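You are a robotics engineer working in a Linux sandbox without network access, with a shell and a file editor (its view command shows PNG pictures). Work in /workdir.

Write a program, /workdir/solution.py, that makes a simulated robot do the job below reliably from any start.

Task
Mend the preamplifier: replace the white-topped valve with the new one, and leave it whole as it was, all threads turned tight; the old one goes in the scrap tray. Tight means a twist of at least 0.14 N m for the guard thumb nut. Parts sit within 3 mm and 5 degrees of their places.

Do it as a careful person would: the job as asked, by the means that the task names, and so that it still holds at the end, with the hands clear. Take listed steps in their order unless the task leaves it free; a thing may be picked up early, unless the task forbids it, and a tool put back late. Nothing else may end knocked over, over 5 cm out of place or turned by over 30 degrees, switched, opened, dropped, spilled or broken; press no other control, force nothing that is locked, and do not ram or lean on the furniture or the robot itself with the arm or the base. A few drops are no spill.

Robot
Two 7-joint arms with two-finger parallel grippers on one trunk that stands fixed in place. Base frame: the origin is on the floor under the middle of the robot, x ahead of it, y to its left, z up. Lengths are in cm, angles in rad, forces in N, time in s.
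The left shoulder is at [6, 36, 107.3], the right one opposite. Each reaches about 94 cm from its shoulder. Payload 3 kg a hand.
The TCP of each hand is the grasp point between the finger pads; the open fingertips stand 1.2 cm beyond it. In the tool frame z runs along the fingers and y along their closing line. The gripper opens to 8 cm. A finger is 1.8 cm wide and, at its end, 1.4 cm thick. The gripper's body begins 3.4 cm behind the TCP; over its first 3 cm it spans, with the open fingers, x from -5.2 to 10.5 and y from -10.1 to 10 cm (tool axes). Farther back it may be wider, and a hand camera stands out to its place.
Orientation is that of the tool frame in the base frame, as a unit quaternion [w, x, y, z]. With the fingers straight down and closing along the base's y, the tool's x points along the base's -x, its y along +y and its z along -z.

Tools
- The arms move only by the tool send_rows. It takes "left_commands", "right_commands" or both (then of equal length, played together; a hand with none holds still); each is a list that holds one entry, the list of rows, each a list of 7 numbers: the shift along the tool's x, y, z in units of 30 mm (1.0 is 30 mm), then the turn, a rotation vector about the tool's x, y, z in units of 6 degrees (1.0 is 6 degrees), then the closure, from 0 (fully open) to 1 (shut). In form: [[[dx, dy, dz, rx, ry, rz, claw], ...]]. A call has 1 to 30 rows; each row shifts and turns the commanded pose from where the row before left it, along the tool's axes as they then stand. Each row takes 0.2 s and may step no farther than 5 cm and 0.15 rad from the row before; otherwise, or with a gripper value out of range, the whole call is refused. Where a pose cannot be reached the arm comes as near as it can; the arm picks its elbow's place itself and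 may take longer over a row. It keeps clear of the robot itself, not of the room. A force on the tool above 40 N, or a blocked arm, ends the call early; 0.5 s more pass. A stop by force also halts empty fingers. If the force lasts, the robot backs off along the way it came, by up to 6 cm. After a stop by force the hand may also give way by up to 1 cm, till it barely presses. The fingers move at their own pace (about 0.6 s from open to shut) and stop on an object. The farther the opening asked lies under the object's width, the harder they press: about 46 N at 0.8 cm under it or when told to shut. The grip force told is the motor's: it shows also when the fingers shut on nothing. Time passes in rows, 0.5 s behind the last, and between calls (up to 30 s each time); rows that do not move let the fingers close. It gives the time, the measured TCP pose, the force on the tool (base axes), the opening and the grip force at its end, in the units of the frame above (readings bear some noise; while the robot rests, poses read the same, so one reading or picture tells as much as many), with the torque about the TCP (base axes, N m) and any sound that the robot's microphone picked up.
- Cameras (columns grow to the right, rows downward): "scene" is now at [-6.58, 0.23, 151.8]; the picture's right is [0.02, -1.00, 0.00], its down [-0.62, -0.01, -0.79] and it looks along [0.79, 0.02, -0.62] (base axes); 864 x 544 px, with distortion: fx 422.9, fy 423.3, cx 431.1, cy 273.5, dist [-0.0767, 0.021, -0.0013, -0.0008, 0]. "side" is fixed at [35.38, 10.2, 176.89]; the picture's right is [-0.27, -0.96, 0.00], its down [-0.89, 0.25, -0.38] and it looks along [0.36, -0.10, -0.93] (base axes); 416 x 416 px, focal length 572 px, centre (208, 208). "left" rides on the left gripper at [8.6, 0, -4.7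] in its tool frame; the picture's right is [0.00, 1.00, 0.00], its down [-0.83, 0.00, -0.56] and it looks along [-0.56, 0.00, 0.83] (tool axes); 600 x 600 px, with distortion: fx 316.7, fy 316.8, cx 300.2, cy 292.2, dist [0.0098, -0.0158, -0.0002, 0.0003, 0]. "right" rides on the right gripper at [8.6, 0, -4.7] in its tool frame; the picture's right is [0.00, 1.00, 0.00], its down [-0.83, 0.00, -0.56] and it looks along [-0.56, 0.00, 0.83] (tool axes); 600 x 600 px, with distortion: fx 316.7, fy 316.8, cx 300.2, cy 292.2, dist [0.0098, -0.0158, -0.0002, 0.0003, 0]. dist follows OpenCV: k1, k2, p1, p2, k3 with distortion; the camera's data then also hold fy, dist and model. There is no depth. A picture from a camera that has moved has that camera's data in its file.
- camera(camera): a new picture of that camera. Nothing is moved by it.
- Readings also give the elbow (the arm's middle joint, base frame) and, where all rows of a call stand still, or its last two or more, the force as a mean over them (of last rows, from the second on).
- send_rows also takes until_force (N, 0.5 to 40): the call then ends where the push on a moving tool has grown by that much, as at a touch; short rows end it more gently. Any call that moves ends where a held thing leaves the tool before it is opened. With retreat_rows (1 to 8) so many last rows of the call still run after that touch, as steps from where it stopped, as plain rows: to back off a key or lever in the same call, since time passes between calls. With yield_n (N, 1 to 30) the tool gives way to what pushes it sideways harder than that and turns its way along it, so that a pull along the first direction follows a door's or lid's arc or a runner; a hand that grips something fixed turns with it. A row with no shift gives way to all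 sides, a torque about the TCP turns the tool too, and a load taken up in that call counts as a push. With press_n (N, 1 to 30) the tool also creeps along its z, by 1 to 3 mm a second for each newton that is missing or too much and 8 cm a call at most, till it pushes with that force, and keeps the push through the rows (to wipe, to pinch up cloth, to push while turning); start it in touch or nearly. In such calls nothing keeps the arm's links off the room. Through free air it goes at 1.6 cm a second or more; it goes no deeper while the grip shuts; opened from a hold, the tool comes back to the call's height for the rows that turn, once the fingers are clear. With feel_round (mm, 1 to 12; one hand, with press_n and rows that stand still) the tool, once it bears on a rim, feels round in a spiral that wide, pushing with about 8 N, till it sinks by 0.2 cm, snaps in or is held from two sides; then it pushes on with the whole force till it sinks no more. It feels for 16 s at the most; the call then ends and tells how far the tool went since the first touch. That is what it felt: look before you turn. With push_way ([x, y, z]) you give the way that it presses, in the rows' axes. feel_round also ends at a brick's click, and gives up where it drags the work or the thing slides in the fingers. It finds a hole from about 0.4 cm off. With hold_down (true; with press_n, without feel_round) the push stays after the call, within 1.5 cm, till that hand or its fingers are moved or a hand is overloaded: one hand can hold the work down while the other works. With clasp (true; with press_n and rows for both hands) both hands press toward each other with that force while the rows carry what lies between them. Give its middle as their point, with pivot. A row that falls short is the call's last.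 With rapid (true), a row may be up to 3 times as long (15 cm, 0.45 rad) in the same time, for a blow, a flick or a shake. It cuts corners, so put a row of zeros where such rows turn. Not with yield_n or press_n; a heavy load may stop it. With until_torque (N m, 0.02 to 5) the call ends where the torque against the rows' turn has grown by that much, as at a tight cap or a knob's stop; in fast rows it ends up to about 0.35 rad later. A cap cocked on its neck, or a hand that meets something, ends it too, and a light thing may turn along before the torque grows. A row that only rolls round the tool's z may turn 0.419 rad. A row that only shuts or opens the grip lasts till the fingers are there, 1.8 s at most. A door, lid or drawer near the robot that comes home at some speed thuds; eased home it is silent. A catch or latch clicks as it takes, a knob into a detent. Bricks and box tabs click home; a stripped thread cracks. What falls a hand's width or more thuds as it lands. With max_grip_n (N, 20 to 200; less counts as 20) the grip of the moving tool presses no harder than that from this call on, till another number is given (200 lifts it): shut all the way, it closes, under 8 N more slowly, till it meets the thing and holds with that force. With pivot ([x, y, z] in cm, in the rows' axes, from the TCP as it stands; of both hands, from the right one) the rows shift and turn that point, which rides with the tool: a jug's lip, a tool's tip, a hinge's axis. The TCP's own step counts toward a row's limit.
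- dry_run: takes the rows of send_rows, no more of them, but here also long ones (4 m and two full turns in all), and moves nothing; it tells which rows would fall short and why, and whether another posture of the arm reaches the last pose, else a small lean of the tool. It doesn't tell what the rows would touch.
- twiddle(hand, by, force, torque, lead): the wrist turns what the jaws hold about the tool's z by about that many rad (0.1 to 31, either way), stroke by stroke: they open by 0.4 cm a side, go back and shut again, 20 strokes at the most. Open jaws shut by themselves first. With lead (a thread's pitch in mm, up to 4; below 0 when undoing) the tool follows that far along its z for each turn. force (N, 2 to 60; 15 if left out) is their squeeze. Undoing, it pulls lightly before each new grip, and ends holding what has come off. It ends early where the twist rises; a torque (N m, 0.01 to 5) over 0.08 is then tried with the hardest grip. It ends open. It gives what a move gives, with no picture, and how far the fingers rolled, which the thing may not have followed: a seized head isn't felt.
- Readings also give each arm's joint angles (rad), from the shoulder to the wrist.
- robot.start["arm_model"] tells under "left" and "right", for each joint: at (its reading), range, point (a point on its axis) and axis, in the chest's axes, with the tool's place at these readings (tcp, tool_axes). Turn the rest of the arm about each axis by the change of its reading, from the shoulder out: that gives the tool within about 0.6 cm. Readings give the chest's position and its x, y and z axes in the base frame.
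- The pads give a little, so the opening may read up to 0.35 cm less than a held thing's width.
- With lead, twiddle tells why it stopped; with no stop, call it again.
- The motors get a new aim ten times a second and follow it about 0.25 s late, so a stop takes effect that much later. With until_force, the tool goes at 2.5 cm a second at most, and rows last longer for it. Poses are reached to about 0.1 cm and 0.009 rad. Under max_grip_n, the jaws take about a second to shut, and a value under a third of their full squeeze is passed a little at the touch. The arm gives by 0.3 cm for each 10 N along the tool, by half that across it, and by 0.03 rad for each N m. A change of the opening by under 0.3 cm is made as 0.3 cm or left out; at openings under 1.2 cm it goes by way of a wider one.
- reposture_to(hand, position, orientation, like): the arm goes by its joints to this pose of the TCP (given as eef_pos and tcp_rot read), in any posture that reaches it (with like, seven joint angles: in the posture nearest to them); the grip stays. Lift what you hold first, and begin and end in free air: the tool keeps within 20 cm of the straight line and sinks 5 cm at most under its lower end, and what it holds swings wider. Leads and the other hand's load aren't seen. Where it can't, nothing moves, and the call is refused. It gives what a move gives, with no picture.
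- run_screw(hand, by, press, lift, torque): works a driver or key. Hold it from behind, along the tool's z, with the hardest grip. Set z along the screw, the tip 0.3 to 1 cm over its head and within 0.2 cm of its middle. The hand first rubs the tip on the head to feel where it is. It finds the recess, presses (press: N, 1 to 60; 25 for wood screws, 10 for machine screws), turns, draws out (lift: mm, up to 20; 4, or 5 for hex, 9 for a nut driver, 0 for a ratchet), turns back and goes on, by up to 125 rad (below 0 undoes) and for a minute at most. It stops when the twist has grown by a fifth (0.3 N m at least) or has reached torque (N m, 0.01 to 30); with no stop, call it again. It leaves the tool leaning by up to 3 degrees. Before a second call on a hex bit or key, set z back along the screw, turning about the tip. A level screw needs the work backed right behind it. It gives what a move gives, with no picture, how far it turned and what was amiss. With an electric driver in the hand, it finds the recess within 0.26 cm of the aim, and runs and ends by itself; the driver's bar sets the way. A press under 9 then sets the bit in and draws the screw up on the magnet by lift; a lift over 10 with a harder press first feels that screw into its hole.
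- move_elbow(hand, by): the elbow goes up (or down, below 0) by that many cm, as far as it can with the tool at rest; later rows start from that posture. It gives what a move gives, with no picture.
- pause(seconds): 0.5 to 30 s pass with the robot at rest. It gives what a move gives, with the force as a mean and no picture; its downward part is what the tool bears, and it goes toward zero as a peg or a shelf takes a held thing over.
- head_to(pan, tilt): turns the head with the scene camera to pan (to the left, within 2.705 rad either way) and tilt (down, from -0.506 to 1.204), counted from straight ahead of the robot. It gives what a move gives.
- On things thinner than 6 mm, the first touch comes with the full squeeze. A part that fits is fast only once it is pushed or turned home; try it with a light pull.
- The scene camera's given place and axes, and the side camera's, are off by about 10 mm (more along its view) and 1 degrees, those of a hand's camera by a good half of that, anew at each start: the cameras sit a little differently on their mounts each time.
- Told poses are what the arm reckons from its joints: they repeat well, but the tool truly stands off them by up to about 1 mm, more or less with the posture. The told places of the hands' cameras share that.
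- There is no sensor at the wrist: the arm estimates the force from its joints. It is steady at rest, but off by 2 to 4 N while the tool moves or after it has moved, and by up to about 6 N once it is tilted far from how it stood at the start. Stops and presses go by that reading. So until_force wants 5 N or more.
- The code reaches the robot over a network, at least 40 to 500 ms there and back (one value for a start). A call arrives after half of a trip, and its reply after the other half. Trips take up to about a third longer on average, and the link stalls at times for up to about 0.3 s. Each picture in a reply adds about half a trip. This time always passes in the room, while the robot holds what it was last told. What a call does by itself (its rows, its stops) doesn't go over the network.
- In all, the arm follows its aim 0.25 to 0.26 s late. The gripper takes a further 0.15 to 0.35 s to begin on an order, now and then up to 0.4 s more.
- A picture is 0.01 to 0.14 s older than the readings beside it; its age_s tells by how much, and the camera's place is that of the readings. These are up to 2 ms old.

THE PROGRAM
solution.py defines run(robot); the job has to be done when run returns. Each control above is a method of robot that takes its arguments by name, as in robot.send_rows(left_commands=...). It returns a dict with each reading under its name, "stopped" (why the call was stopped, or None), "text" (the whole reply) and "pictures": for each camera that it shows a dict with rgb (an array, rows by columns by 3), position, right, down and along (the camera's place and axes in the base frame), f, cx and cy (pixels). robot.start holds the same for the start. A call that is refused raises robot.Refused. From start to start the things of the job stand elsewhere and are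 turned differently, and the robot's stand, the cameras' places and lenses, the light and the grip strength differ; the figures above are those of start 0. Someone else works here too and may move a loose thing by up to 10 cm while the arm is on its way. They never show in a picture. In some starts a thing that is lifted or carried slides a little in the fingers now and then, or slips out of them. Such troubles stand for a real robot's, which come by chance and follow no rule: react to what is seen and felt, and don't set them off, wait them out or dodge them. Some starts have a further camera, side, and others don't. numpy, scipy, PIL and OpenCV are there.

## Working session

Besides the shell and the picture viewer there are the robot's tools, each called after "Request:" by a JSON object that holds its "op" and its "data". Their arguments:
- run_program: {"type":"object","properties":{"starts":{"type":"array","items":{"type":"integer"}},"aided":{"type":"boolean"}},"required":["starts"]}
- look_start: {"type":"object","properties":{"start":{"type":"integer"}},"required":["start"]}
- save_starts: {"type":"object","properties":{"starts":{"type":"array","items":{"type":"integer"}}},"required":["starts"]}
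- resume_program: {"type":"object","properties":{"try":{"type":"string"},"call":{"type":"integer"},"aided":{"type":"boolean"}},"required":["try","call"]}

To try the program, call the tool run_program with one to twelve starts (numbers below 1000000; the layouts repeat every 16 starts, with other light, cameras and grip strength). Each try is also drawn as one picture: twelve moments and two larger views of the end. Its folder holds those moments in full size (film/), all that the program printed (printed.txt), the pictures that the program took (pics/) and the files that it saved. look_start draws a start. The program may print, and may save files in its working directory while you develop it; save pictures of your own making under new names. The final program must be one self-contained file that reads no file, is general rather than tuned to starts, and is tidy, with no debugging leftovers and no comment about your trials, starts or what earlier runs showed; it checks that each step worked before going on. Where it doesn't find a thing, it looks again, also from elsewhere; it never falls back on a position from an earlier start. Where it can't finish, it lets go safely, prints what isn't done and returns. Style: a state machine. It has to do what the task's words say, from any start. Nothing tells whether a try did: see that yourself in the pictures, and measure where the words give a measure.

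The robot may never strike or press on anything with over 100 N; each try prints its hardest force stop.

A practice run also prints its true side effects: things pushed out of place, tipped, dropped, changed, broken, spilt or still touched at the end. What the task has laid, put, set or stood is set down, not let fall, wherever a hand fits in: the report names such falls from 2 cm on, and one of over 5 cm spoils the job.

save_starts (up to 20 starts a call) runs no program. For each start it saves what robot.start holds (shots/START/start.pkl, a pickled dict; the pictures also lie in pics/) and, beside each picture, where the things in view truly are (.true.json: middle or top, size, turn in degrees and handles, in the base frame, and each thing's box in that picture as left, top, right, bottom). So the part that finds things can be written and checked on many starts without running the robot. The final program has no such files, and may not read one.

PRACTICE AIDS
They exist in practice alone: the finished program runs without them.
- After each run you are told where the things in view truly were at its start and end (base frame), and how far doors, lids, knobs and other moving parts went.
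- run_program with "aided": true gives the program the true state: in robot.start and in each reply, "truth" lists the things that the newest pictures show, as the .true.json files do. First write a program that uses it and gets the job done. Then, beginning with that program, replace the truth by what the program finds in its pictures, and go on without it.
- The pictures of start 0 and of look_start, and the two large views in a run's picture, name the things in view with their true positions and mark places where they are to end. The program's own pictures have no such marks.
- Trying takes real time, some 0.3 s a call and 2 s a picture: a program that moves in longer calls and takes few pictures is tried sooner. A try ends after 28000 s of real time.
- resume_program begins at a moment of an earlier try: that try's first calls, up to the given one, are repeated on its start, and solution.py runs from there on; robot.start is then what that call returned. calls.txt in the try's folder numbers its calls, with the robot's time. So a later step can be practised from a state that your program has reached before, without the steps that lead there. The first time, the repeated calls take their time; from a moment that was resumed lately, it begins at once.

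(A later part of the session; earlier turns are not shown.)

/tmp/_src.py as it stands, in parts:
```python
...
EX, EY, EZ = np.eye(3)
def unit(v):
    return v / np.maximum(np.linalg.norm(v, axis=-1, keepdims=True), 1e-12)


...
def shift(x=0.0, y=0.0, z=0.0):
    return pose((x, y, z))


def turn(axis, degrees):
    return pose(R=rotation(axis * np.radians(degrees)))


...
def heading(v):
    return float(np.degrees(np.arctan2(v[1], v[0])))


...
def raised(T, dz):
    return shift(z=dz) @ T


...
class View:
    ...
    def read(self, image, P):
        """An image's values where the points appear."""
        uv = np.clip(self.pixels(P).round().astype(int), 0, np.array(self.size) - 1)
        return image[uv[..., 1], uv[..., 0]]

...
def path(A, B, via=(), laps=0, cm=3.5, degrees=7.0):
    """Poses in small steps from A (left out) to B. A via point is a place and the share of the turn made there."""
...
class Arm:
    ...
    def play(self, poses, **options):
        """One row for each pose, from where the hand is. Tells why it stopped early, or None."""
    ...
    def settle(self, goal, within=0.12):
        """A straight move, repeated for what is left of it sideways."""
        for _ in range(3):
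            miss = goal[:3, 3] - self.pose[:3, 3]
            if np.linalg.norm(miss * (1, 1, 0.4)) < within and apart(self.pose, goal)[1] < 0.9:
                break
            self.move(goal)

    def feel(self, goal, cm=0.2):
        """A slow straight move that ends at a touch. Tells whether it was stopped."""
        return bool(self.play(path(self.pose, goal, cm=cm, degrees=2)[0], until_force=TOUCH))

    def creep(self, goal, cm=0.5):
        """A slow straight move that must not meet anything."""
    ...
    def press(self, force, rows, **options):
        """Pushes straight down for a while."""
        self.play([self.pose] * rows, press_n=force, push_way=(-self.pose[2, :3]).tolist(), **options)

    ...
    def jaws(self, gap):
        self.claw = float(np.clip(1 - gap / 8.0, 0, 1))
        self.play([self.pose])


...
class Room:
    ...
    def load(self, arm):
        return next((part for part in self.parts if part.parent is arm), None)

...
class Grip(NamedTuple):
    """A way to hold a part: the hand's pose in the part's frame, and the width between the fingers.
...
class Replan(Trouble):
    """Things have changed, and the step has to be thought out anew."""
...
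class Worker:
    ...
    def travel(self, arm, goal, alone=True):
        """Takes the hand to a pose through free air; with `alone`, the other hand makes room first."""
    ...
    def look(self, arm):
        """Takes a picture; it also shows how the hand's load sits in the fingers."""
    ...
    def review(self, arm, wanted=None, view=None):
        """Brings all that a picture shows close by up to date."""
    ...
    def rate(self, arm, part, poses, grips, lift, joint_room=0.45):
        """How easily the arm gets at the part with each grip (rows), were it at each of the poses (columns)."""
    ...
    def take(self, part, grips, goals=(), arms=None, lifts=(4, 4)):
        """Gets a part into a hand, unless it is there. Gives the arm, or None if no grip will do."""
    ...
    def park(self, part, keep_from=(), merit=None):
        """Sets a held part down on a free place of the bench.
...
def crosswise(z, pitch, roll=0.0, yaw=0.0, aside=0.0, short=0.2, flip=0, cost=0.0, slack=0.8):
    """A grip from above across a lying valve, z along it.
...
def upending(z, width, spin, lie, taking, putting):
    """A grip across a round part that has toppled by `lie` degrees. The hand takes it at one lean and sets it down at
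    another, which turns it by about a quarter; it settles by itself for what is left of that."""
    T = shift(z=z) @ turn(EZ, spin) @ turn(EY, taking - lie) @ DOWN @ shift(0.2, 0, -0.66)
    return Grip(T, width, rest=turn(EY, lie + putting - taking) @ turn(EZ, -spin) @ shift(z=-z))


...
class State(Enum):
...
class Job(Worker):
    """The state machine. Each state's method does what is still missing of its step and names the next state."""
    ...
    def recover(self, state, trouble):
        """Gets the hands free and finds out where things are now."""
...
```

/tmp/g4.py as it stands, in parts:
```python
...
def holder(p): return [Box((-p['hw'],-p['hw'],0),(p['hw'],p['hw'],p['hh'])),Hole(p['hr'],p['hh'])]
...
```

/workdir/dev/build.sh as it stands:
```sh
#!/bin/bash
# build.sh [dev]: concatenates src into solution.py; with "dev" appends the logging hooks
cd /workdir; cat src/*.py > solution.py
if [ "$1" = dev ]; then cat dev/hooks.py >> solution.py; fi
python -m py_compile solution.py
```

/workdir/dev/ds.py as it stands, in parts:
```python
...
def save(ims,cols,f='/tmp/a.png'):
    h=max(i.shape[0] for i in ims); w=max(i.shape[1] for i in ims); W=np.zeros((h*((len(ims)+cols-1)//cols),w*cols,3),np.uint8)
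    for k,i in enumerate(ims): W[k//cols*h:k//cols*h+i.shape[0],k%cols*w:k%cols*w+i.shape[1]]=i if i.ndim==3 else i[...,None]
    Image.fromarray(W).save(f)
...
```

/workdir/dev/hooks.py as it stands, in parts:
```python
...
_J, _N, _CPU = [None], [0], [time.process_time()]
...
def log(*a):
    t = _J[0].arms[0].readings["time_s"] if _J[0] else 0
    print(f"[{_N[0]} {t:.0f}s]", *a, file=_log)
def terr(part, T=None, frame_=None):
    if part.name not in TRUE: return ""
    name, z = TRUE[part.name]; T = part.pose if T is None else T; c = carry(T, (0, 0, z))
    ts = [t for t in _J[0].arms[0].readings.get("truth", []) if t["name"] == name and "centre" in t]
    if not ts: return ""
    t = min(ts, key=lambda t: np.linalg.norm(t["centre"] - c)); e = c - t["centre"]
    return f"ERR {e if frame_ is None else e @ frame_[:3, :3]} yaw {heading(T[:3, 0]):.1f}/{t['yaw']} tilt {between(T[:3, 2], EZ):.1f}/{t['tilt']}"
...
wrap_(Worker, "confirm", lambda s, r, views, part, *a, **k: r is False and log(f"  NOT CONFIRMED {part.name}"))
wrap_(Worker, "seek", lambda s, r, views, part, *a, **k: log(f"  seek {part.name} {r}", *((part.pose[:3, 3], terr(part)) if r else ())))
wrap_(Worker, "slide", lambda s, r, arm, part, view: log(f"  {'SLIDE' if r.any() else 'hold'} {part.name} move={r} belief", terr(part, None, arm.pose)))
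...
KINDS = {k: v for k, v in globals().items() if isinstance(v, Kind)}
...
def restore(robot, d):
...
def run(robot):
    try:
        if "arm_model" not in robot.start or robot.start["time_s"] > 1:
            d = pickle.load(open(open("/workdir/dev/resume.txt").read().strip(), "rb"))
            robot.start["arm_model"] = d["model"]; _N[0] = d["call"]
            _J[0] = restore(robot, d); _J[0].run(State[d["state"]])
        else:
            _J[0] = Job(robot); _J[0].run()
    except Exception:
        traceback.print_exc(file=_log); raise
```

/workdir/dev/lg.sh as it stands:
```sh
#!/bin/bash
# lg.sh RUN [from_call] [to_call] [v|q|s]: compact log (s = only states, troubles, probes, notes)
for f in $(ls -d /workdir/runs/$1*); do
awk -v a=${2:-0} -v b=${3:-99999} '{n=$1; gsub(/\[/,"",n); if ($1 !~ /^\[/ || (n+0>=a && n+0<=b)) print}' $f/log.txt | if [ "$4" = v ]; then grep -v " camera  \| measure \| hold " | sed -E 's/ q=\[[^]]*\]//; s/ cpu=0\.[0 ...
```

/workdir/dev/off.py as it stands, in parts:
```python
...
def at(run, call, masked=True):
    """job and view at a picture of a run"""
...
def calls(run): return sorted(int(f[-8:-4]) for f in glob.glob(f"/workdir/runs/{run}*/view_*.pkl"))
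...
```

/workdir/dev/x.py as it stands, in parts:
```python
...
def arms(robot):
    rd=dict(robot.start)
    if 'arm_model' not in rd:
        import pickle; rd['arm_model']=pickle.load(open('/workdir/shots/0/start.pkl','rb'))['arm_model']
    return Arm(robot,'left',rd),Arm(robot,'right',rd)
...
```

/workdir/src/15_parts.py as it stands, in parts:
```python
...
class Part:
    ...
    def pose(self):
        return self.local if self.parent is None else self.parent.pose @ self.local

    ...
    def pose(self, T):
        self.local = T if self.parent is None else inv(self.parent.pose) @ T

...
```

```bash
cd /workdir; W=200 dev/lg.sh 031_start51 341 400 | grep -v "measure \(scrap\|pream\|holder\)"; W=200 dev/lg.sh 031_start51 337 342 v; cat runs/031_start51/printed.txt | tail -3; ls runs/031_start51 | grep -v pkl
```

```text
[341 1250s] NOTE heard: thud stopped in row 10: the held thing left the tool
[341 1250s] TROUBLE TIGHTEN_NUTS: the left arm was stopped: stopped in row 10 (left hand): the held thing left the tool; the commanded pose is now the measured one
[346 1259s] look_below left nut -> None [([76.5, 30.2, 80.7], -180.0, 0), ([76.0, 9.3, 95.1], -89.0, 0)]
[346 1259s] seek left nut True [76.6 30.2 79.93] ERR [ 0.1 0. -0.02] yaw 0.0/-180.0 tilt 0.0/0
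[350 1268s] look_below left nut -> None [([76.5, 30.2, 80.7], -180.0, 0), ([76.0, 9.3, 95.1], -89.0, 0)]
[350 1268s] seek left nut True [76.55 30.2 79.93] ERR [ 0.05 -0. -0.02] yaw 0.0/-180.0 tilt 0.0/0
[350 1268s] STATE TIGHTEN_NUTS
[350 1268s] choose left nut ('left', array([0. , 0. , 1.6]), array([ 0., 0., -1.]))
[353 1272s] measure left nut sup=0.75 d=[0.02 0.02 0. ] ERR [ 0.07 0.02 -0.02] yaw 0.0/-180.0 tilt 0.0/0
[355 1274s] measure left nut sup=0.73 d=[ 0.01 -0.03 0. ] ERR [ 0.08 -0.01 -0.02] yaw 0.0/-180.0 tilt 0.0/0
[359 1280s] hold left nut move=[0. 0. 0.] belief ERR [-0.12 -0.01 0.14] yaw -0.1/-179.0 tilt 0.3/2
[361 1284s] hold left nut move=[0. 0. 0.] belief ERR [-0.1 -0.01 0.01] yaw -59.5/121.0 tilt 0.1/1
[364 1289s] sink left nut True off=[-0.03 0.01 -0.07] yaw=-0.09
[371 1460s] proves_tight True
[372 1461s] STATE INSPECT
[376 1468s] inspect guard plate sup=0.67 move=[ 0.08 0.06 -0.06]
[376 1468s] inspect left nut sup=0.78 move=[ 0.06 0.02 -0.05]
[376 1468s] inspect right nut sup=0.83 move=[ 0.03 0.01 -0.02]
[337 1242s] l rows 1 p=[76.37 36.12 81.54] yaw=-160.1 lean=0.5 F=[-2. -0.1 1.5] Mz=0.06 gap=1.93
[338 1245s] l rows 10 p=[76.39 36.11 83.96] yaw=-160.1 lean=0.5 F=[-0.6 -0.1 -2.1] Mz=0.05 gap=1.93
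[339 1246s] l rows 3 p=[76.4 36.12 85.57] yaw=-160.1 lean=0.5 F=[-0.2 -0.2 -1.9] Mz=0.11 gap=1.93
[341 1250s] NOTE heard: thud stopped in row 10: the held thing left the tool
[341 1250s] l rows 16 p=[ 76.25 26.28 100.04] yaw=-134.7 lean=0.2 F=[-1.7 0.1 0. ] Mz=-0.02 gap=0.0 heard: thud stopped in row 10: the held thing left the tool
[341 1250s] TROUBLE TIGHTEN_NUTS: the left arm was stopped: stopped in row 10 (left hand): the held thing left the tool; the commanded pose is now the measured one
[342 1251s] l rows 1 p=[ 76.23 26.3 100.05] yaw=-134.8 lean=0.3 F=[-1.4 -1. 0.7] Mz=-0.03 gap=3.91
Trying to tighten the thumb nuts: the right nut had to be laid down anew
Trying to tighten the thumb nuts: the left arm was stopped: stopped in row 10 (left hand): the held thing left the tool; the commanded pose is now the measured one
The preamplifier is mended.
calls.txt
film
film.png
log.txt
pics
printed.txt
solution.py
```

View /workdir/runs/031_start51/film.png

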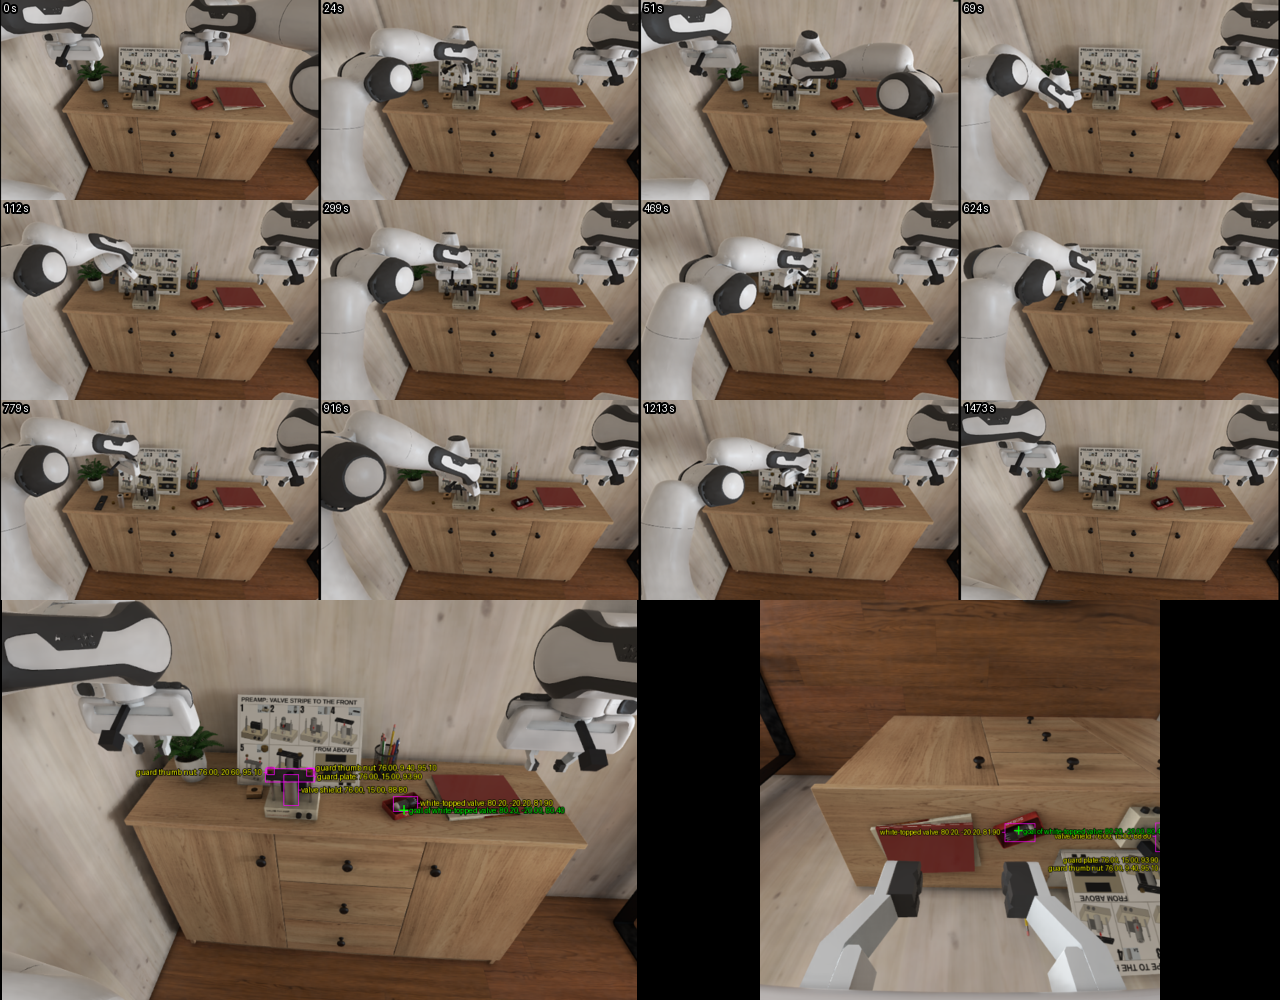

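```bash
cd /workdir; python - <<'E'
s=open('dev/hooks.py').read()
a=s.index('            d = pickle.load(open(open("/workdir/dev/resume.txt")'); b=s.index('        else:\n            _J[0] = Job(robot)')
s=s[:a]+'''            for line in open("/workdir/dev/resume.txt").read().strip().split("\\n"):
                run_, call, *code = line.split(" ", 2); folder = glob.glob(f"/workdir/runs/{run_}*")[0]
                when = [float(l.split()[1]) for l in open(folder + "/calls.txt") if l.split()[0] == call][0]
                if abs(when - robot.start["time_s"]) < 0.11: break
            d = pickle.load(open(f"{folder}/state_{int(call):04d}.pkl", "rb"))
            robot.start["arm_model"] = d["model"]; _N[0] = d["call"]
            _J[0] = j = restore(robot, d)
            if code: exec(open("/workdir/dev/" + code[0]).read(), {**globals(), "j": j})
            j.run(State[d["state"]])
'''+s[b:]
s=s.replace("""log(f"  seek {part.name} {r}", *((part.pose[:3, 3], terr(part))""","""log(f"  seek {part.name} {r}", *(([k for k, v in KINDS.items() if v is part.kind][0], part.pose[:3, 3], terr(part))""")
open('dev/hooks.py','w').write(s)
E
cat > dev/x_topple.py <<'E'
# dev set-up: lay the shield on its side and turn a nut upside down
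def tip(part, grips):
    log("SETUP", part.name, j.take(part, grips, lifts=(3, 0)).name); j.park(part); j.recover(State.FIT_SHIELD, Replan())
tip(j.shield, [upending(7, 3.85, s, 0, *l) for s in range(0, 360, 15) for l in ((-44, 46), (70, -20))] )
tip(j.nuts[1], [upending(0.95, 2.05, s, 0, *l) for s in range(0, 360, 15) for l in ((-20, 52), (52, -20))])
tip(j.nuts[1], [upending(0.6, 2.05, 0, 90, -20, 52), upending(0.6, 2.05, 180, -90, 52, -20)])
E
grep STATE runs/030_start48/log.txt | tr '\n' ' '; grep -m2 STATE runs/030_start54/log.txt; dev/build.sh dev
```

```text
[0 0s] STATE SURVEY [34 50s] STATE STAND_VALVE [56 102s] STATE UNDO_NUTS [99 578s] STATE LIFT_PLATE [115 614s] STATE LIFT_SHIELD [130 647s] STATE SCRAP_VALVE [156 710s] STATE SCRAP_VALVE [158 713s] STATE FIT_VALVE [192 786s] STATE FIT_SHIELD [211 829s] STATE FIT_PLATE [229 866s] STATE TIGHTEN_NUTS [282 1270s] STATE INSPECT [0 0s] STATE SURVEY
[34 58s] STATE STAND_VALVE
```

```bash
cd /workdir; printf '030_start48 192 x_topple.py\n030_start54 34\n' > dev/resume.txt
```

```text
(no output)
```

Request:
{"op": "resume_program", "data": {"try": "runs/030_start48", "call": 192, "aided": true}}

```text
start 48: the program crashed; ended at 878 s after 50 calls; force stops 0; side effects: none; picture: runs/032_start48/film.png
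truly, at the start (base frame, cm): guard plate middle [76.1, 5.0, 93.9], turned -90.0 degrees; valve middle [73.6, 22.3, 81.5], turned 145.0 degrees; valve shield middle [76.1, 5.0, 88.8], turned -90.0 degrees; guard thumb nut middle [76.1, 10.6, 95.1], turned -90.0 degrees; guard thumb nut middle [76.1, -0.6, 95.1], turned -90.0 degrees; white-topped valve middle [76.1, 5.0, 88.7], turned -90.0 degrees; scrap tray top [77.2, -16.3, 80.4], turned -98.0 degrees
truly, at the end (base frame, cm): guard plate middle [76.2, 49.1, 80.5], turned 0.0 degrees; valve middle [76.1, 5.0, 88.7], turned -89.0 degrees; valve shield middle [76.9, 41.1, 81.9], turned 90.0 degrees; guard thumb nut middle [74.4, 33.0, 80.7], turned -34.0 degrees; guard thumb nut middle [80.6, -31.2, 81.0], turned 1.0 degrees; white-topped valve middle [77.0, -16.9, 81.9], turned 176.0 degrees; scrap tray top [77.2, -16.3, 80.4], turned -98.0 degrees; pen middle [97.6, -26.5, 87.5], turned 29.0 degrees; pencil middle [97.3, -23.4, 88.9], turned -29.0 degrees; scrap tray middle [77.2, -16.3, 81.2], turned -98.0 degrees; pen middle [99.9, -27.8, 87.5], turned 91.0 degrees; marker pen middle [100.3, -23.3, 87.1], turned 17.0 degrees; pen pot middle [100.0, -25.0, 84.9], turned -90.0 degrees; pencil middle [102.8, -26.6, 88.9], turned 150.0 degrees; paperback middle [88.0, -55.0, 81.7], turned -63.0 degrees; paperback middle [88.0, -55.0, 80.6], turned 76.0 degrees
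truly, parts that move: top sideboard drawer slides from 0 (shut) to 308 (open) mm: 0 at the start, 0 to 0 on the way, 0 at the end; left sideboard door turns from 0 (shut) to 108 (open) degrees: 0 at the start, 0 to 0 on the way, 0 at the end
Traceback (most recent call last):
  File "solution.py", line 2235, in run
    if code: exec(open("/workdir/dev/" + code[0]).read(), {**globals(), "j": j})
             ~~~~^^^^^^^^^^^^^^^^^^^^^^^^^^^^^^^^^^^^^^^^^^^^^^^^^^^^^^^^^^^^^^^
  File "<string>", line 6, in <module>
  File "<string>", line 3, in tip
AttributeError: 'NoneType' object has no attribute 'name'
```

Request:
{"op": "resume_program", "data": {"try": "runs/030_start54", "call": 34, "aided": true}}

```text
start 54: the program ran to its end; ended at 587 s after 96 calls; force stops 0; side effects: none; picture: runs/033_start54/film.png
truly, at the start (base frame, cm): guard plate middle [71.1, 10.0, 93.9], turned -90.0 degrees; valve middle [71.9, 20.4, 81.5], turned 56.0 degrees; valve shield middle [71.1, 10.0, 88.8], turned -90.0 degrees; guard thumb nut middle [71.1, 15.6, 95.1], turned -90.0 degrees; guard thumb nut middle [71.1, 4.4, 95.1], turned -90.0 degrees; white-topped valve middle [71.1, 10.0, 88.7], turned -90.0 degrees; scrap tray top [83.6, -18.6, 80.4], turned -100.0 degrees; valve holder middle [73.1, 26.3, 81.0], turned -122.0 degrees; valve preamplifier middle [72.3, 10.0, 87.7], turned -90.0 degrees
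truly, at the end (base frame, cm): guard plate middle [71.1, 10.0, 93.9], turned -90.0 degrees; valve middle [72.9, 20.4, 81.5], turned 61.0 degrees; valve shield middle [71.1, 10.0, 88.8], turned -90.0 degrees; guard thumb nut middle [71.1, 15.6, 95.1], turned -90.0 degrees; guard thumb nut middle [71.1, 4.4, 95.1], turned -90.0 degrees; white-topped valve middle [71.1, 10.0, 88.7], turned -90.0 degrees; scrap tray top [83.6, -18.6, 80.4], turned -100.0 degrees
truly, parts that move: top sideboard drawer slides from 0 (shut) to 308 (open) mm: 0 at the start, 0 to 0 on the way, 0 at the end; left sideboard door turns from 0 (shut) to 108 (open) degrees: 0 at the start, 0 to 0 on the way, 0 at the end
Trying to stand the new valve in the holder: the new valve can't be reached
Trying to stand the new valve in the holder: the new valve can't be reached
Trying to stand the new valve in the holder: the new valve can't be reached
Trying to stand the new valve in the holder: the new valve can't be reached
Trying to stand the new valve in the holder: the new valve can't be reached
Trying to stand the new valve in the holder: the new valve can't be reached
Trying to stand the new valve in the holder: the new valve can't be reached
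Trying to stand the new valve in the holder: the new valve can't be reached
Trying to stand the new valve in the holder: the new valve can't be reached
Trying to stand the new valve in the holder: the new valve can't be reached
Trying to stand the new valve in the holder: the new valve can't be reached
Trying to stand the new valve in the holder: the new valve can't be reached
Trying to stand the new valve in the holder: the new valve can't be reached
Trying to stand the new valve in the holder: the new valve can't be reached
Not done: stand the new valve in the holder; undo the thumb nuts; take off the guard plate; take off the shield; put the old valve in the scrap tray; fit the new valve; put the shield back; put the guard plate back; tighten the thumb nuts; check the work
```

```bash
cd /workdir; W=200 dev/lg.sh 032_start48 | grep -v "measure \(scrap\|pream\|holder\|guard\)\| hold "; W=200 dev/lg.sh 033_start54 34 62 v
```

```text
[192 786s] choose shield ('left', array([-0.14, -0.53, 7.41]), array([ 0.24, 0.91, -0.34]))
[196 796s] measure shield sup=0.81 d=[ 0.01 -0.16 0. ] ERR [-0.02 -0.2 -0.08] yaw -44.2/-136.0 tilt 0.0/0
[199 799s] measure shield sup=0.74 d=[0.01 0.03 0. ] ERR [-0.01 -0.17 -0.08] yaw -44.2/-136.0 tilt 0.0/0
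[203 804s] SETUP shield left
[205 812s] measure left nut sup=0.84 d=[ 0.03 -0.12 0. ] ERR [-0.08 -0.1 -0.06] yaw -126.3/-34.0 tilt 0.0/0
[207 817s] let go shield [81.31 41.08 81.94] [81.31 41.08 81.78]
[209 820s] TROUBLE FIT_SHIELD: 
[213 825s] look_below shield -> None [([76.9, 41.1, 81.9], 90.0, 90)]
[213 825s] measure left nut sup=0.90 d=[0.01 0.09 0. ] ERR [-0.07 -0. -0.06] yaw -126.3/-34.0 tilt 0.0/0
[213 825s] seek shield True LYING_SHIELD [81.13 41.03 81.81] ERR [-0.1 -0.05 -0.09] yaw 179.7/90.0 tilt 90.0/90
[217 832s] look_below shield -> None [([76.9, 41.1, 81.9], 90.0, 90)]
[217 832s] seek shield True LYING_SHIELD [72.63 41.04 81.81] ERR [ 0.06 -0.07 -0.09] yaw -0.1/90.0 tilt 90.0/90
[217 832s] choose right nut ('right', array([-0. , -0.41, 1.5 ]), array([ 0. , 0.34, -0.94]))
[222 843s] measure right nut sup=0.89 d=[0.07 0.05 0. ] ERR [-0.03 -0.05 -0.06] yaw -86.2/176.0 tilt 0.0/0
[224 846s] measure right nut sup=0.89 d=[-0.04 0.01 0. ] ERR [-0.07 -0.04 -0.06] yaw -86.2/176.0 tilt 0.0/0
[228 851s] SETUP right nut right
[230 856s] SLIDE right nut move=[-0.31 0. 0.24] belief ERR [-0.01 -0.03 0.12] yaw -179.9/68.0 tilt 72.1/72
[232 862s] let go right nut [ 80.35 -30. 80.49] [ 80.35 -30. 80.77]
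[234 864s] TROUBLE FIT_SHIELD: 
[238 871s] look_below right nut -> None [([74.4, 33.0, 80.7], -34.0, 0), ([80.6, -31.2, 81.0], 1.0, 90)]
[238 871s] seek right nut True LYING_NUT [ 80.43 -30.58 80.94] ERR [-0.17 -0.13 -0.06] yaw -89.6/1.0 tilt 90.0/90
[242 878s] look_below right nut -> None [([74.4, 33.0, 80.7], -34.0, 0), ([80.6, -31.2, 81.0], 1.0, 90)]
[242 878s] seek right nut True LYING_NUT [ 80.44 -30.58 80.94] ERR [-0.15 -0.13 -0.06] yaw -89.4/1.0 tilt 90.0/90
[242 878s] choose right nut None
Traceback (most recent call last):
 File "solution.py", line 2235, in run
 if code: exec(open("/workdir/dev/" + code[0]).read(), {**globals(), "j": j})
 ~~~~^^^^^^^^^^^^^^^^^^^^^^^^^^^^^^^^^^^^^^^^^^^^^^^^^^^^^^^^^^^^^^^
 File "<string>", line 6, in <module>
 File "<string>", line 3, in tip
AttributeError: 'NoneType' object has no attribute 'name'
[34 59s] STATE STAND_VALVE
[34 59s] choose new valve None
[34 59s] choose new valve None
[34 59s] choose new valve None
[34 59s] choose new valve None
[35 78s] l rows 1 p=[ 47.89 35.93 118.32] yaw=0.1 lean=0.4 F=[-1. 1. -1.1] Mz=-0.02 gap=1.43 cpu=17.2
[36 82s] r rows 20 p=[ 48.03 -36.01 118.43] yaw=-0.0 lean=0.3 F=[-0.3 -0.3 -1. ] Mz=0.08 gap=8.01
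[37 86s] l rows 16 p=[70.26 21.16 87.29] yaw=-17.2 lean=33.2 F=[-0.2 1.6 -1.5] Mz=-0.12 gap=1.43
[39 87s] l rows 2 p=[70.33 20.92 87.46] yaw=-16.7 lean=33.9 F=[-0.3 2.2 -0.9] Mz=-0.19 gap=1.43
[40 90s] l rows 7 {'until_force': 6.0} p=[70.25 20.88 85.02] yaw=-17.0 lean=33.7 F=[0.6 1.2 0.1] Mz=-0.02 gap=1.43
[41 92s] l rows 16 {'until_force': 6.0} p=[70.25 20.94 84.53] yaw=-17.3 lean=33.4 F=[ 0.4 2.7 -0.6] Mz=-0.10 gap=1.43 stopped in row 10: TOUCH
[42 96s] l rows 16 p=[67.07 22.4 84.33] yaw=-17.3 lean=33.4 F=[ 2.1 1.5 -2.2] Mz=-0.25 gap=1.43
[43 97s] l rows 4 p=[67.03 22.33 87.34] yaw=-17.3 lean=33.4 F=[-0.1 2.4 -3.1] Mz=-0.17 gap=1.43
[44 98s] l rows 1 p=[67.04 22.38 87.33] yaw=-17.3 lean=33.4 F=[ 0.8 1.7 -2.7] Mz=-0.17 gap=5.04
[45 101s] l rows 8 p=[58.22 32.25 99.91] yaw=-0.1 lean=10.0 F=[ 0.3 1.1 -1. ] Mz=-0.07 gap=5.04
[47 103s] l rows 8 p=[ 47.99 35.88 118.28] yaw=0.1 lean=0.3 F=[ 1.7 1.5 -1.1] Mz=-0.08 gap=5.04
[48 106s] r rows 10 p=[ 58.41 -13.27 99.93] yaw=-0.3 lean=9.7 F=[-0.8 -0.8 -0.4] Mz=0.08 gap=8.01
[49 106s] seek new valve True VALVE [69.1 21.55 81.68] ERR [ 0.11 -0.08 0.01] yaw 162.4/61.0 tilt 92.4/93
[49 106s] STATE STAND_VALVE
[49 106s] choose new valve None
[49 106s] choose new valve None
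[49 106s] choose new valve None
[49 106s] choose new valve None
[49 106s] TROUBLE STAND_VALVE: the new valve can't be reached
[50 133s] r rows 10 p=[ 47.97 -36.05 118.26] yaw=-0.2 lean=0.4 F=[ 0. -0.5 -2. ] Mz=0.18 gap=8.01 cpu=24.1
[51 135s] l rows 8 p=[58.33 32.24 99.9 ] yaw=0.3 lean=9.9 F=[-0.9 1.1 -1.3] Mz=0.05 gap=5.04
[53 138s] l rows 8 p=[ 47.98 36.1 118.29] yaw=0.1 lean=0.6 F=[-0.7 -0.3 -1. ] Mz=-0.02 gap=5.04
[54 140s] r rows 10 p=[ 58.44 -13.21 99.97] yaw=-0.3 lean=9.8 F=[ 0.1 -0.3 -1.2] Mz=0.08 gap=8.01
[55 140s] STATE STAND_VALVE
[55 140s] choose new valve None
[55 140s] choose new valve None
[55 140s] choose new valve None
[55 140s] choose new valve None
[55 140s] TROUBLE STAND_VALVE: the new valve can't be reached
[56 166s] r rows 10 p=[ 48.05 -36.13 118.22] yaw=0.1 lean=0.7 F=[ 1.4 -0.4 -0.4] Mz=0.10 gap=8.01 cpu=23.1
[57 168s] l rows 8 p=[58.27 32.22 99.77] yaw=-0.2 lean=9.6 F=[0. 0.4 0.2] Mz=-0.01 gap=5.04
[59 171s] l rows 8 p=[ 47.93 35.98 118.33] yaw=-0.1 lean=0.5 F=[-0.6 1.9 -1.7] Mz=-0.09 gap=5.04
[60 174s] r rows 10 p=[ 58.35 -13.25 99.8 ] yaw=-0.3 lean=9.7 F=[ 0.8 -1.1 -0.2] Mz=0.01 gap=8.01
[61 174s] STATE STAND_VALVE
[61 174s] choose new valve None
[61 174s] choose new valve None
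[61 174s] choose new valve None
[61 174s] choose new valve None
[61 174s] TROUBLE STAND_VALVE: the new valve can't be reached
[62 200s] r rows 10 p=[ 48.11 -36.05 118.47] yaw=-0.0 lean=0.1 F=[ 0.5 0.1 -0.2] Mz=0.23 gap=8.01 cpu=23.6
```

```bash
cd /workdir; export OMP_NUM_THREADS=1; cat > /tmp/t.py <<'E'
exec(open("/workdir/dev/off.py").read())
ims=[]
for c in (211,213,215,217):
    if c in calls("032_start48"):
        j,arm,v=at("032_start48",c); ims.append(np.clip(v.rgb*1.2,0,255).astype(np.uint8)[50:450])
print(calls("032_start48"),calls("033_start54")[:5])
for c in calls("033_start54")[:2]:
    j,arm,v=at("033_start54",c); ims.append(np.clip(v.rgb*1.2,0,255).astype(np.uint8)[100:500])
save(ims,3)
E
python /tmp/t.py
```

```text
[196, 199, 203, 205, 211, 213, 215, 217, 222, 224, 228, 230, 236, 238, 240, 242] [38, 46, 49, 52, 55]
```

View /tmp/a.png

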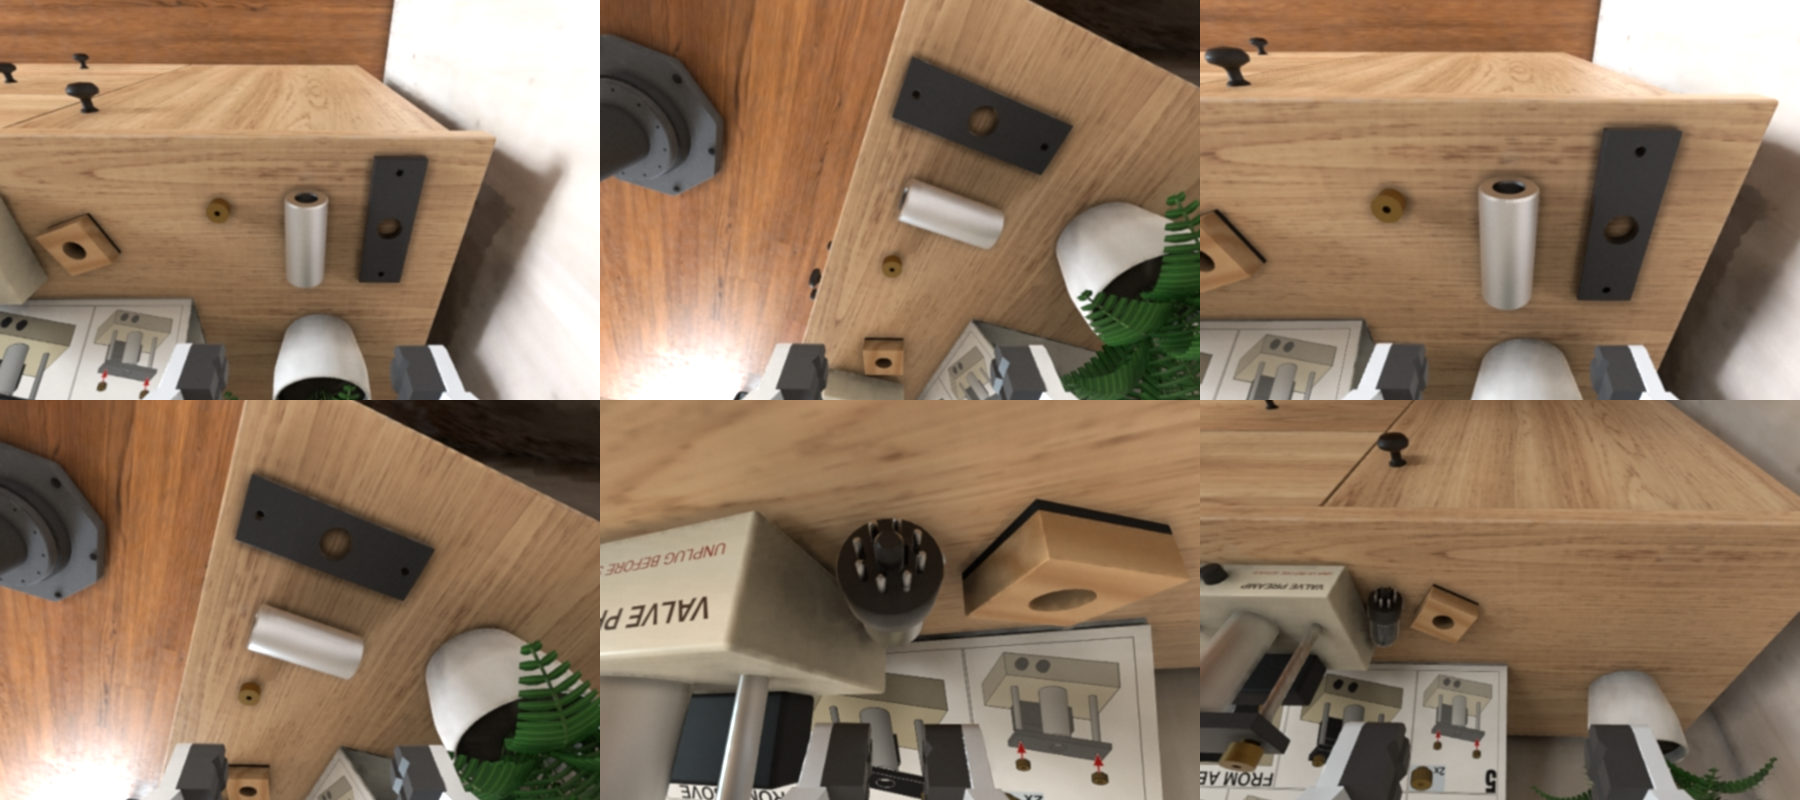

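```bash
cd /workdir; export OMP_NUM_THREADS=1; cat > /tmp/t.py <<'E'
exec(open("/workdir/dev/off.py").read())
for f in ("030_start54/state_0034.pkl","033_start54/state_0049.pkl"):
    j=load("/workdir/runs/"+f); v=j.new; arm=j.arms[0]; print(f, v.pose[:3,3], heading(v.pose[:3,2]), j.amp.pose[:3,3], j.holder.pose[:3,3])
    def ast(z,pitch,roll,spin,gap):
        over=np.sqrt((1.53 if z<3.4 else 1.39)**2-(gap/2)**2)
        T=crosswise(z,0,roll,short=over).pose@turn(EY,pitch)@shift(0.9*np.sign(pitch),0,-1.2)@turn(EZ,spin)
        return Grip(T,gap,0,0)
    for gap in (1.4,2.0,2.5):
        rows=list(itertools.product((2.0,2.8,4.4),(-40,-25,-12,0,12,25,40,50),range(-36,37,6),(0,180),[gap]))
        r=j.rate(arm,v,[v.pose],[ast(*x) for x in rows],3)[:,0]
        ok=sorted([(abs(x[2]),x[:4],round(q,1)) for x,q in zip(rows,r) if q>-9])
        print(gap,len(ok),[o[1:] for o in ok[:6]])
    rows=list(itertools.product((0.2,0.5),(-40,-25,-12,0,12,25,40,50),range(-18,19,6),(0,180)))
    gs=[Grip(crosswise(z,p,r,flip=f,short=.3).pose,1.85,0,0.8) for z,p,r,f in rows]
    r=j.rate(arm,v,[v.pose],gs,3)[:,0]
    ok=sorted([(abs(x[2]),x,round(q,1)) for x,q in zip(rows,r) if q>-9]); print("pins",len(ok),[o[1:] for o in ok[:6]])
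E
python /tmp/t.py
```

```text
030_start54/state_0034.pkl [68.06 21.62 81.68] -17.051513420541365 [71.18 10.01 79.96] [73.16 26.29 79.96]
1.4 4 [((2.0, 40, 0, 180), np.float64(1.3)), ((2.8, 40, 0, 180), np.float64(1.2)), ((2.0, 40, -6, 180), np.float64(1.3)), ((2.0, 40, 6, 180), np.float64(1.0))]
2.0 0 []
2.5 0 []
pins 6 [((0.2, 25, 0, 0), np.float64(1.7)), ((0.2, 25, 0, 180), np.float64(1.6)), ((0.2, 25, -6, 180), np.float64(1.5)), ((0.2, 25, 6, 180), np.float64(1.5)), ((0.2, 40, 6, 0), np.float64(0.8)), ((0.5, 40, 6, 0), np.float64(0.8))]
033_start54/state_0049.pkl [69.1  21.55 81.68] -17.595601848617214 [71.24  9.93 79.96] [73.16 26.26 79.96]
1.4 2 [((2.0, 40, 0, 180), np.float64(1.3)), ((2.0, 40, 6, 180), np.float64(1.0))]
2.0 0 []
2.5 0 []
pins 3 [((0.2, 25, -6, 180), np.float64(1.5)), ((0.2, 40, 6, 0), np.float64(0.9)), ((0.5, 25, -6, 180), np.float64(1.5))]
```

```bash
cd /workdir; cat > dev/x_drag.py <<'E'
arm, v = j.arms[0], j.new
def tv(tag):
    j.look(arm); log(tag, [(t["centre"], t["yaw"], t["tilt"]) for t in arm.readings["truth"] if t["name"] == "valve"])
over = np.sqrt(1.53 ** 2 - 0.7 ** 2)
hand = crosswise(2.8, 0, 0, short=over).pose @ turn(EY, 40) @ shift(0.9, 0, -1.2) @ turn(EZ, 180)
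arm.jaws(1.4); j.travel(arm, raised(v.pose @ hand, 3)); j.review(arm, v); arm.settle(raised(v.pose @ hand, 3)); tv("before")
arm.creep(raised(v.pose @ hand, 0.5)); arm.feel(raised(v.pose @ hand, -0.9), 0.1); tv("touched")
arm.press(7, 3); tv("pressed")
move = -unit(v.pose[:3, 2] * (1, 1, 0))
for k in range(2):
    arm.play(path(arm.pose, pose(2 * move) @ arm.pose, cm=0.2)[0], press_n=7, push_way=(-arm.pose[2, :3]).tolist()); tv("dragged")
arm.move(raised(arm.pose, 3)); tv("up")
raise SystemExit
E
printf '030_start48 192 x_topple.py\n030_start54 34 x_drag.py\n' > dev/resume.txt
```

```text
(no output)
```

Request:
{"op": "resume_program", "data": {"try": "runs/030_start54", "call": 34, "aided": true}}

```text
start 54: the program ran to its end; ended at 84 s after 17 calls; force stops 0; side effects: none; picture: runs/034_start54/film.png
truly, at the start (base frame, cm): guard plate middle [71.1, 10.0, 93.9], turned -90.0 degrees; valve middle [71.9, 20.4, 81.5], turned 56.0 degrees; valve shield middle [71.1, 10.0, 88.8], turned -90.0 degrees; guard thumb nut middle [71.1, 15.6, 95.1], turned -90.0 degrees; guard thumb nut middle [71.1, 4.4, 95.1], turned -90.0 degrees; white-topped valve middle [71.1, 10.0, 88.7], turned -90.0 degrees; scrap tray top [83.6, -18.6, 80.4], turned -100.0 degrees; valve holder middle [73.1, 26.3, 81.0], turned -122.0 degrees; valve preamplifier middle [72.3, 10.0, 87.7], turned -90.0 degrees
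truly, at the end (base frame, cm): guard plate middle [71.1, 10.0, 93.9], turned -90.0 degrees; valve middle [68.8, 21.5, 81.5], turned 65.0 degrees; valve shield middle [71.1, 10.0, 88.8], turned -90.0 degrees; guard thumb nut middle [71.1, 15.6, 95.1], turned -90.0 degrees; guard thumb nut middle [71.1, 4.4, 95.1], turned -90.0 degrees; scrap tray top [83.6, -18.6, 80.4], turned -100.0 degrees; valve holder middle [73.1, 26.3, 81.0], turned -122.0 degrees; valve preamplifier middle [72.3, 10.0, 87.7], turned -90.0 degrees; preamplifier leaflet middle [92.5, 11.7, 93.3], turned -90.0 degrees; fern middle [88.0, 48.0, 91.9], turned -90.0 degrees; top sideboard drawer middle [77.2, -8.0, 63.0], slid to 0.0 (shut 0.0, open 30.8); scrap tray middle [83.6, -18.6, 81.2], turned -100.0 degrees
truly, parts that move: top sideboard drawer slides from 0 (shut) to 308 (open) mm: 0 at the start, 0 to 0 on the way, 0 at the end
```

```bash
cd /workdir; W=230 dev/lg.sh 034_start54 34 62 v
```

```text
[35 60s] l rows 1 p=[ 47.9 35.93 118.32] yaw=0.1 lean=0.4 F=[-1. 0.9 -1.1] Mz=-0.01 gap=1.43
[36 65s] r rows 20 p=[ 48.03 -35.98 118.51] yaw=0.2 lean=0.4 F=[-1.1 -1.3 -0.7] Mz=0.15 gap=8.01
[37 69s] l rows 16 p=[70.71 20.98 87.35] yaw=-17.2 lean=37.3 F=[-0.8 2.7 -1.5] Mz=-0.19 gap=1.43
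[39 70s] l rows 2 p=[70.72 20.76 87.34] yaw=-17.0 lean=37.7 F=[ 0.9 3.4 -1. ] Mz=-0.21 gap=1.43
[40 70s] before [([71.9, 20.4, 81.5], 56.0, 93)]
[41 72s] l rows 6 {'until_force': 6.0} p=[70.8 20.72 85.03] yaw=-17.0 lean=37.7 F=[ 2.6 1.4 -0.8] Mz=-0.01 gap=1.43
[42 75s] l rows 17 {'until_force': 6.0} p=[70.76 20.79 84.52] yaw=-17.0 lean=37.6 F=[1. 1.2 0.7] Mz=-0.12 gap=1.43 stopped in row 10: TOUCH
[43 75s] touched [([71.9, 20.4, 81.5], 59.0, 93)]
[44 76s] l rows 3 {'press_n': 7, 'push_way': [0.6107539701988777, 0.0005361281346241697, 0.7918202450385645]} p=[70.77 20.78 84.47] yaw=-17.0 lean=37.9 F=[-0.3 2.3 6.2] Mz=-0.06 gap=1.48
[45 76s] pressed [([72.0, 20.4, 81.5], 60.0, 93)]
[46 79s] l rows 11 {'press_n': 7, 'push_way': [0.6142198024360217, -0.00012009968273665739, 0.7891349820350891]} p=[69. 21.29 84.46] yaw=-17.0 lean=38.1 F=[4.6 1.7 7.4] Mz=-0.05 gap=1.51
[47 79s] dragged [([70.4, 21.0, 81.6], 78.0, 90)]
[48 82s] l rows 11 {'press_n': 7, 'push_way': [0.6173873500207384, 0.0011893399163464269, 0.7866584045854551]} p=[67.15 21.83 84.54] yaw=-17.0 lean=38.3 F=[5.9 2.4 8.1] Mz=-0.22 gap=1.51
[49 82s] dragged [([68.7, 21.6, 81.8], 100.0, 86)]
[50 84s] l rows 3 p=[66.94 21.87 87.01] yaw=-17.3 lean=37.5 F=[ 1.6 2.3 -3.3] Mz=-0.19 gap=1.43
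[51 84s] up [([68.8, 21.5, 81.5], 65.0, 93)]
```

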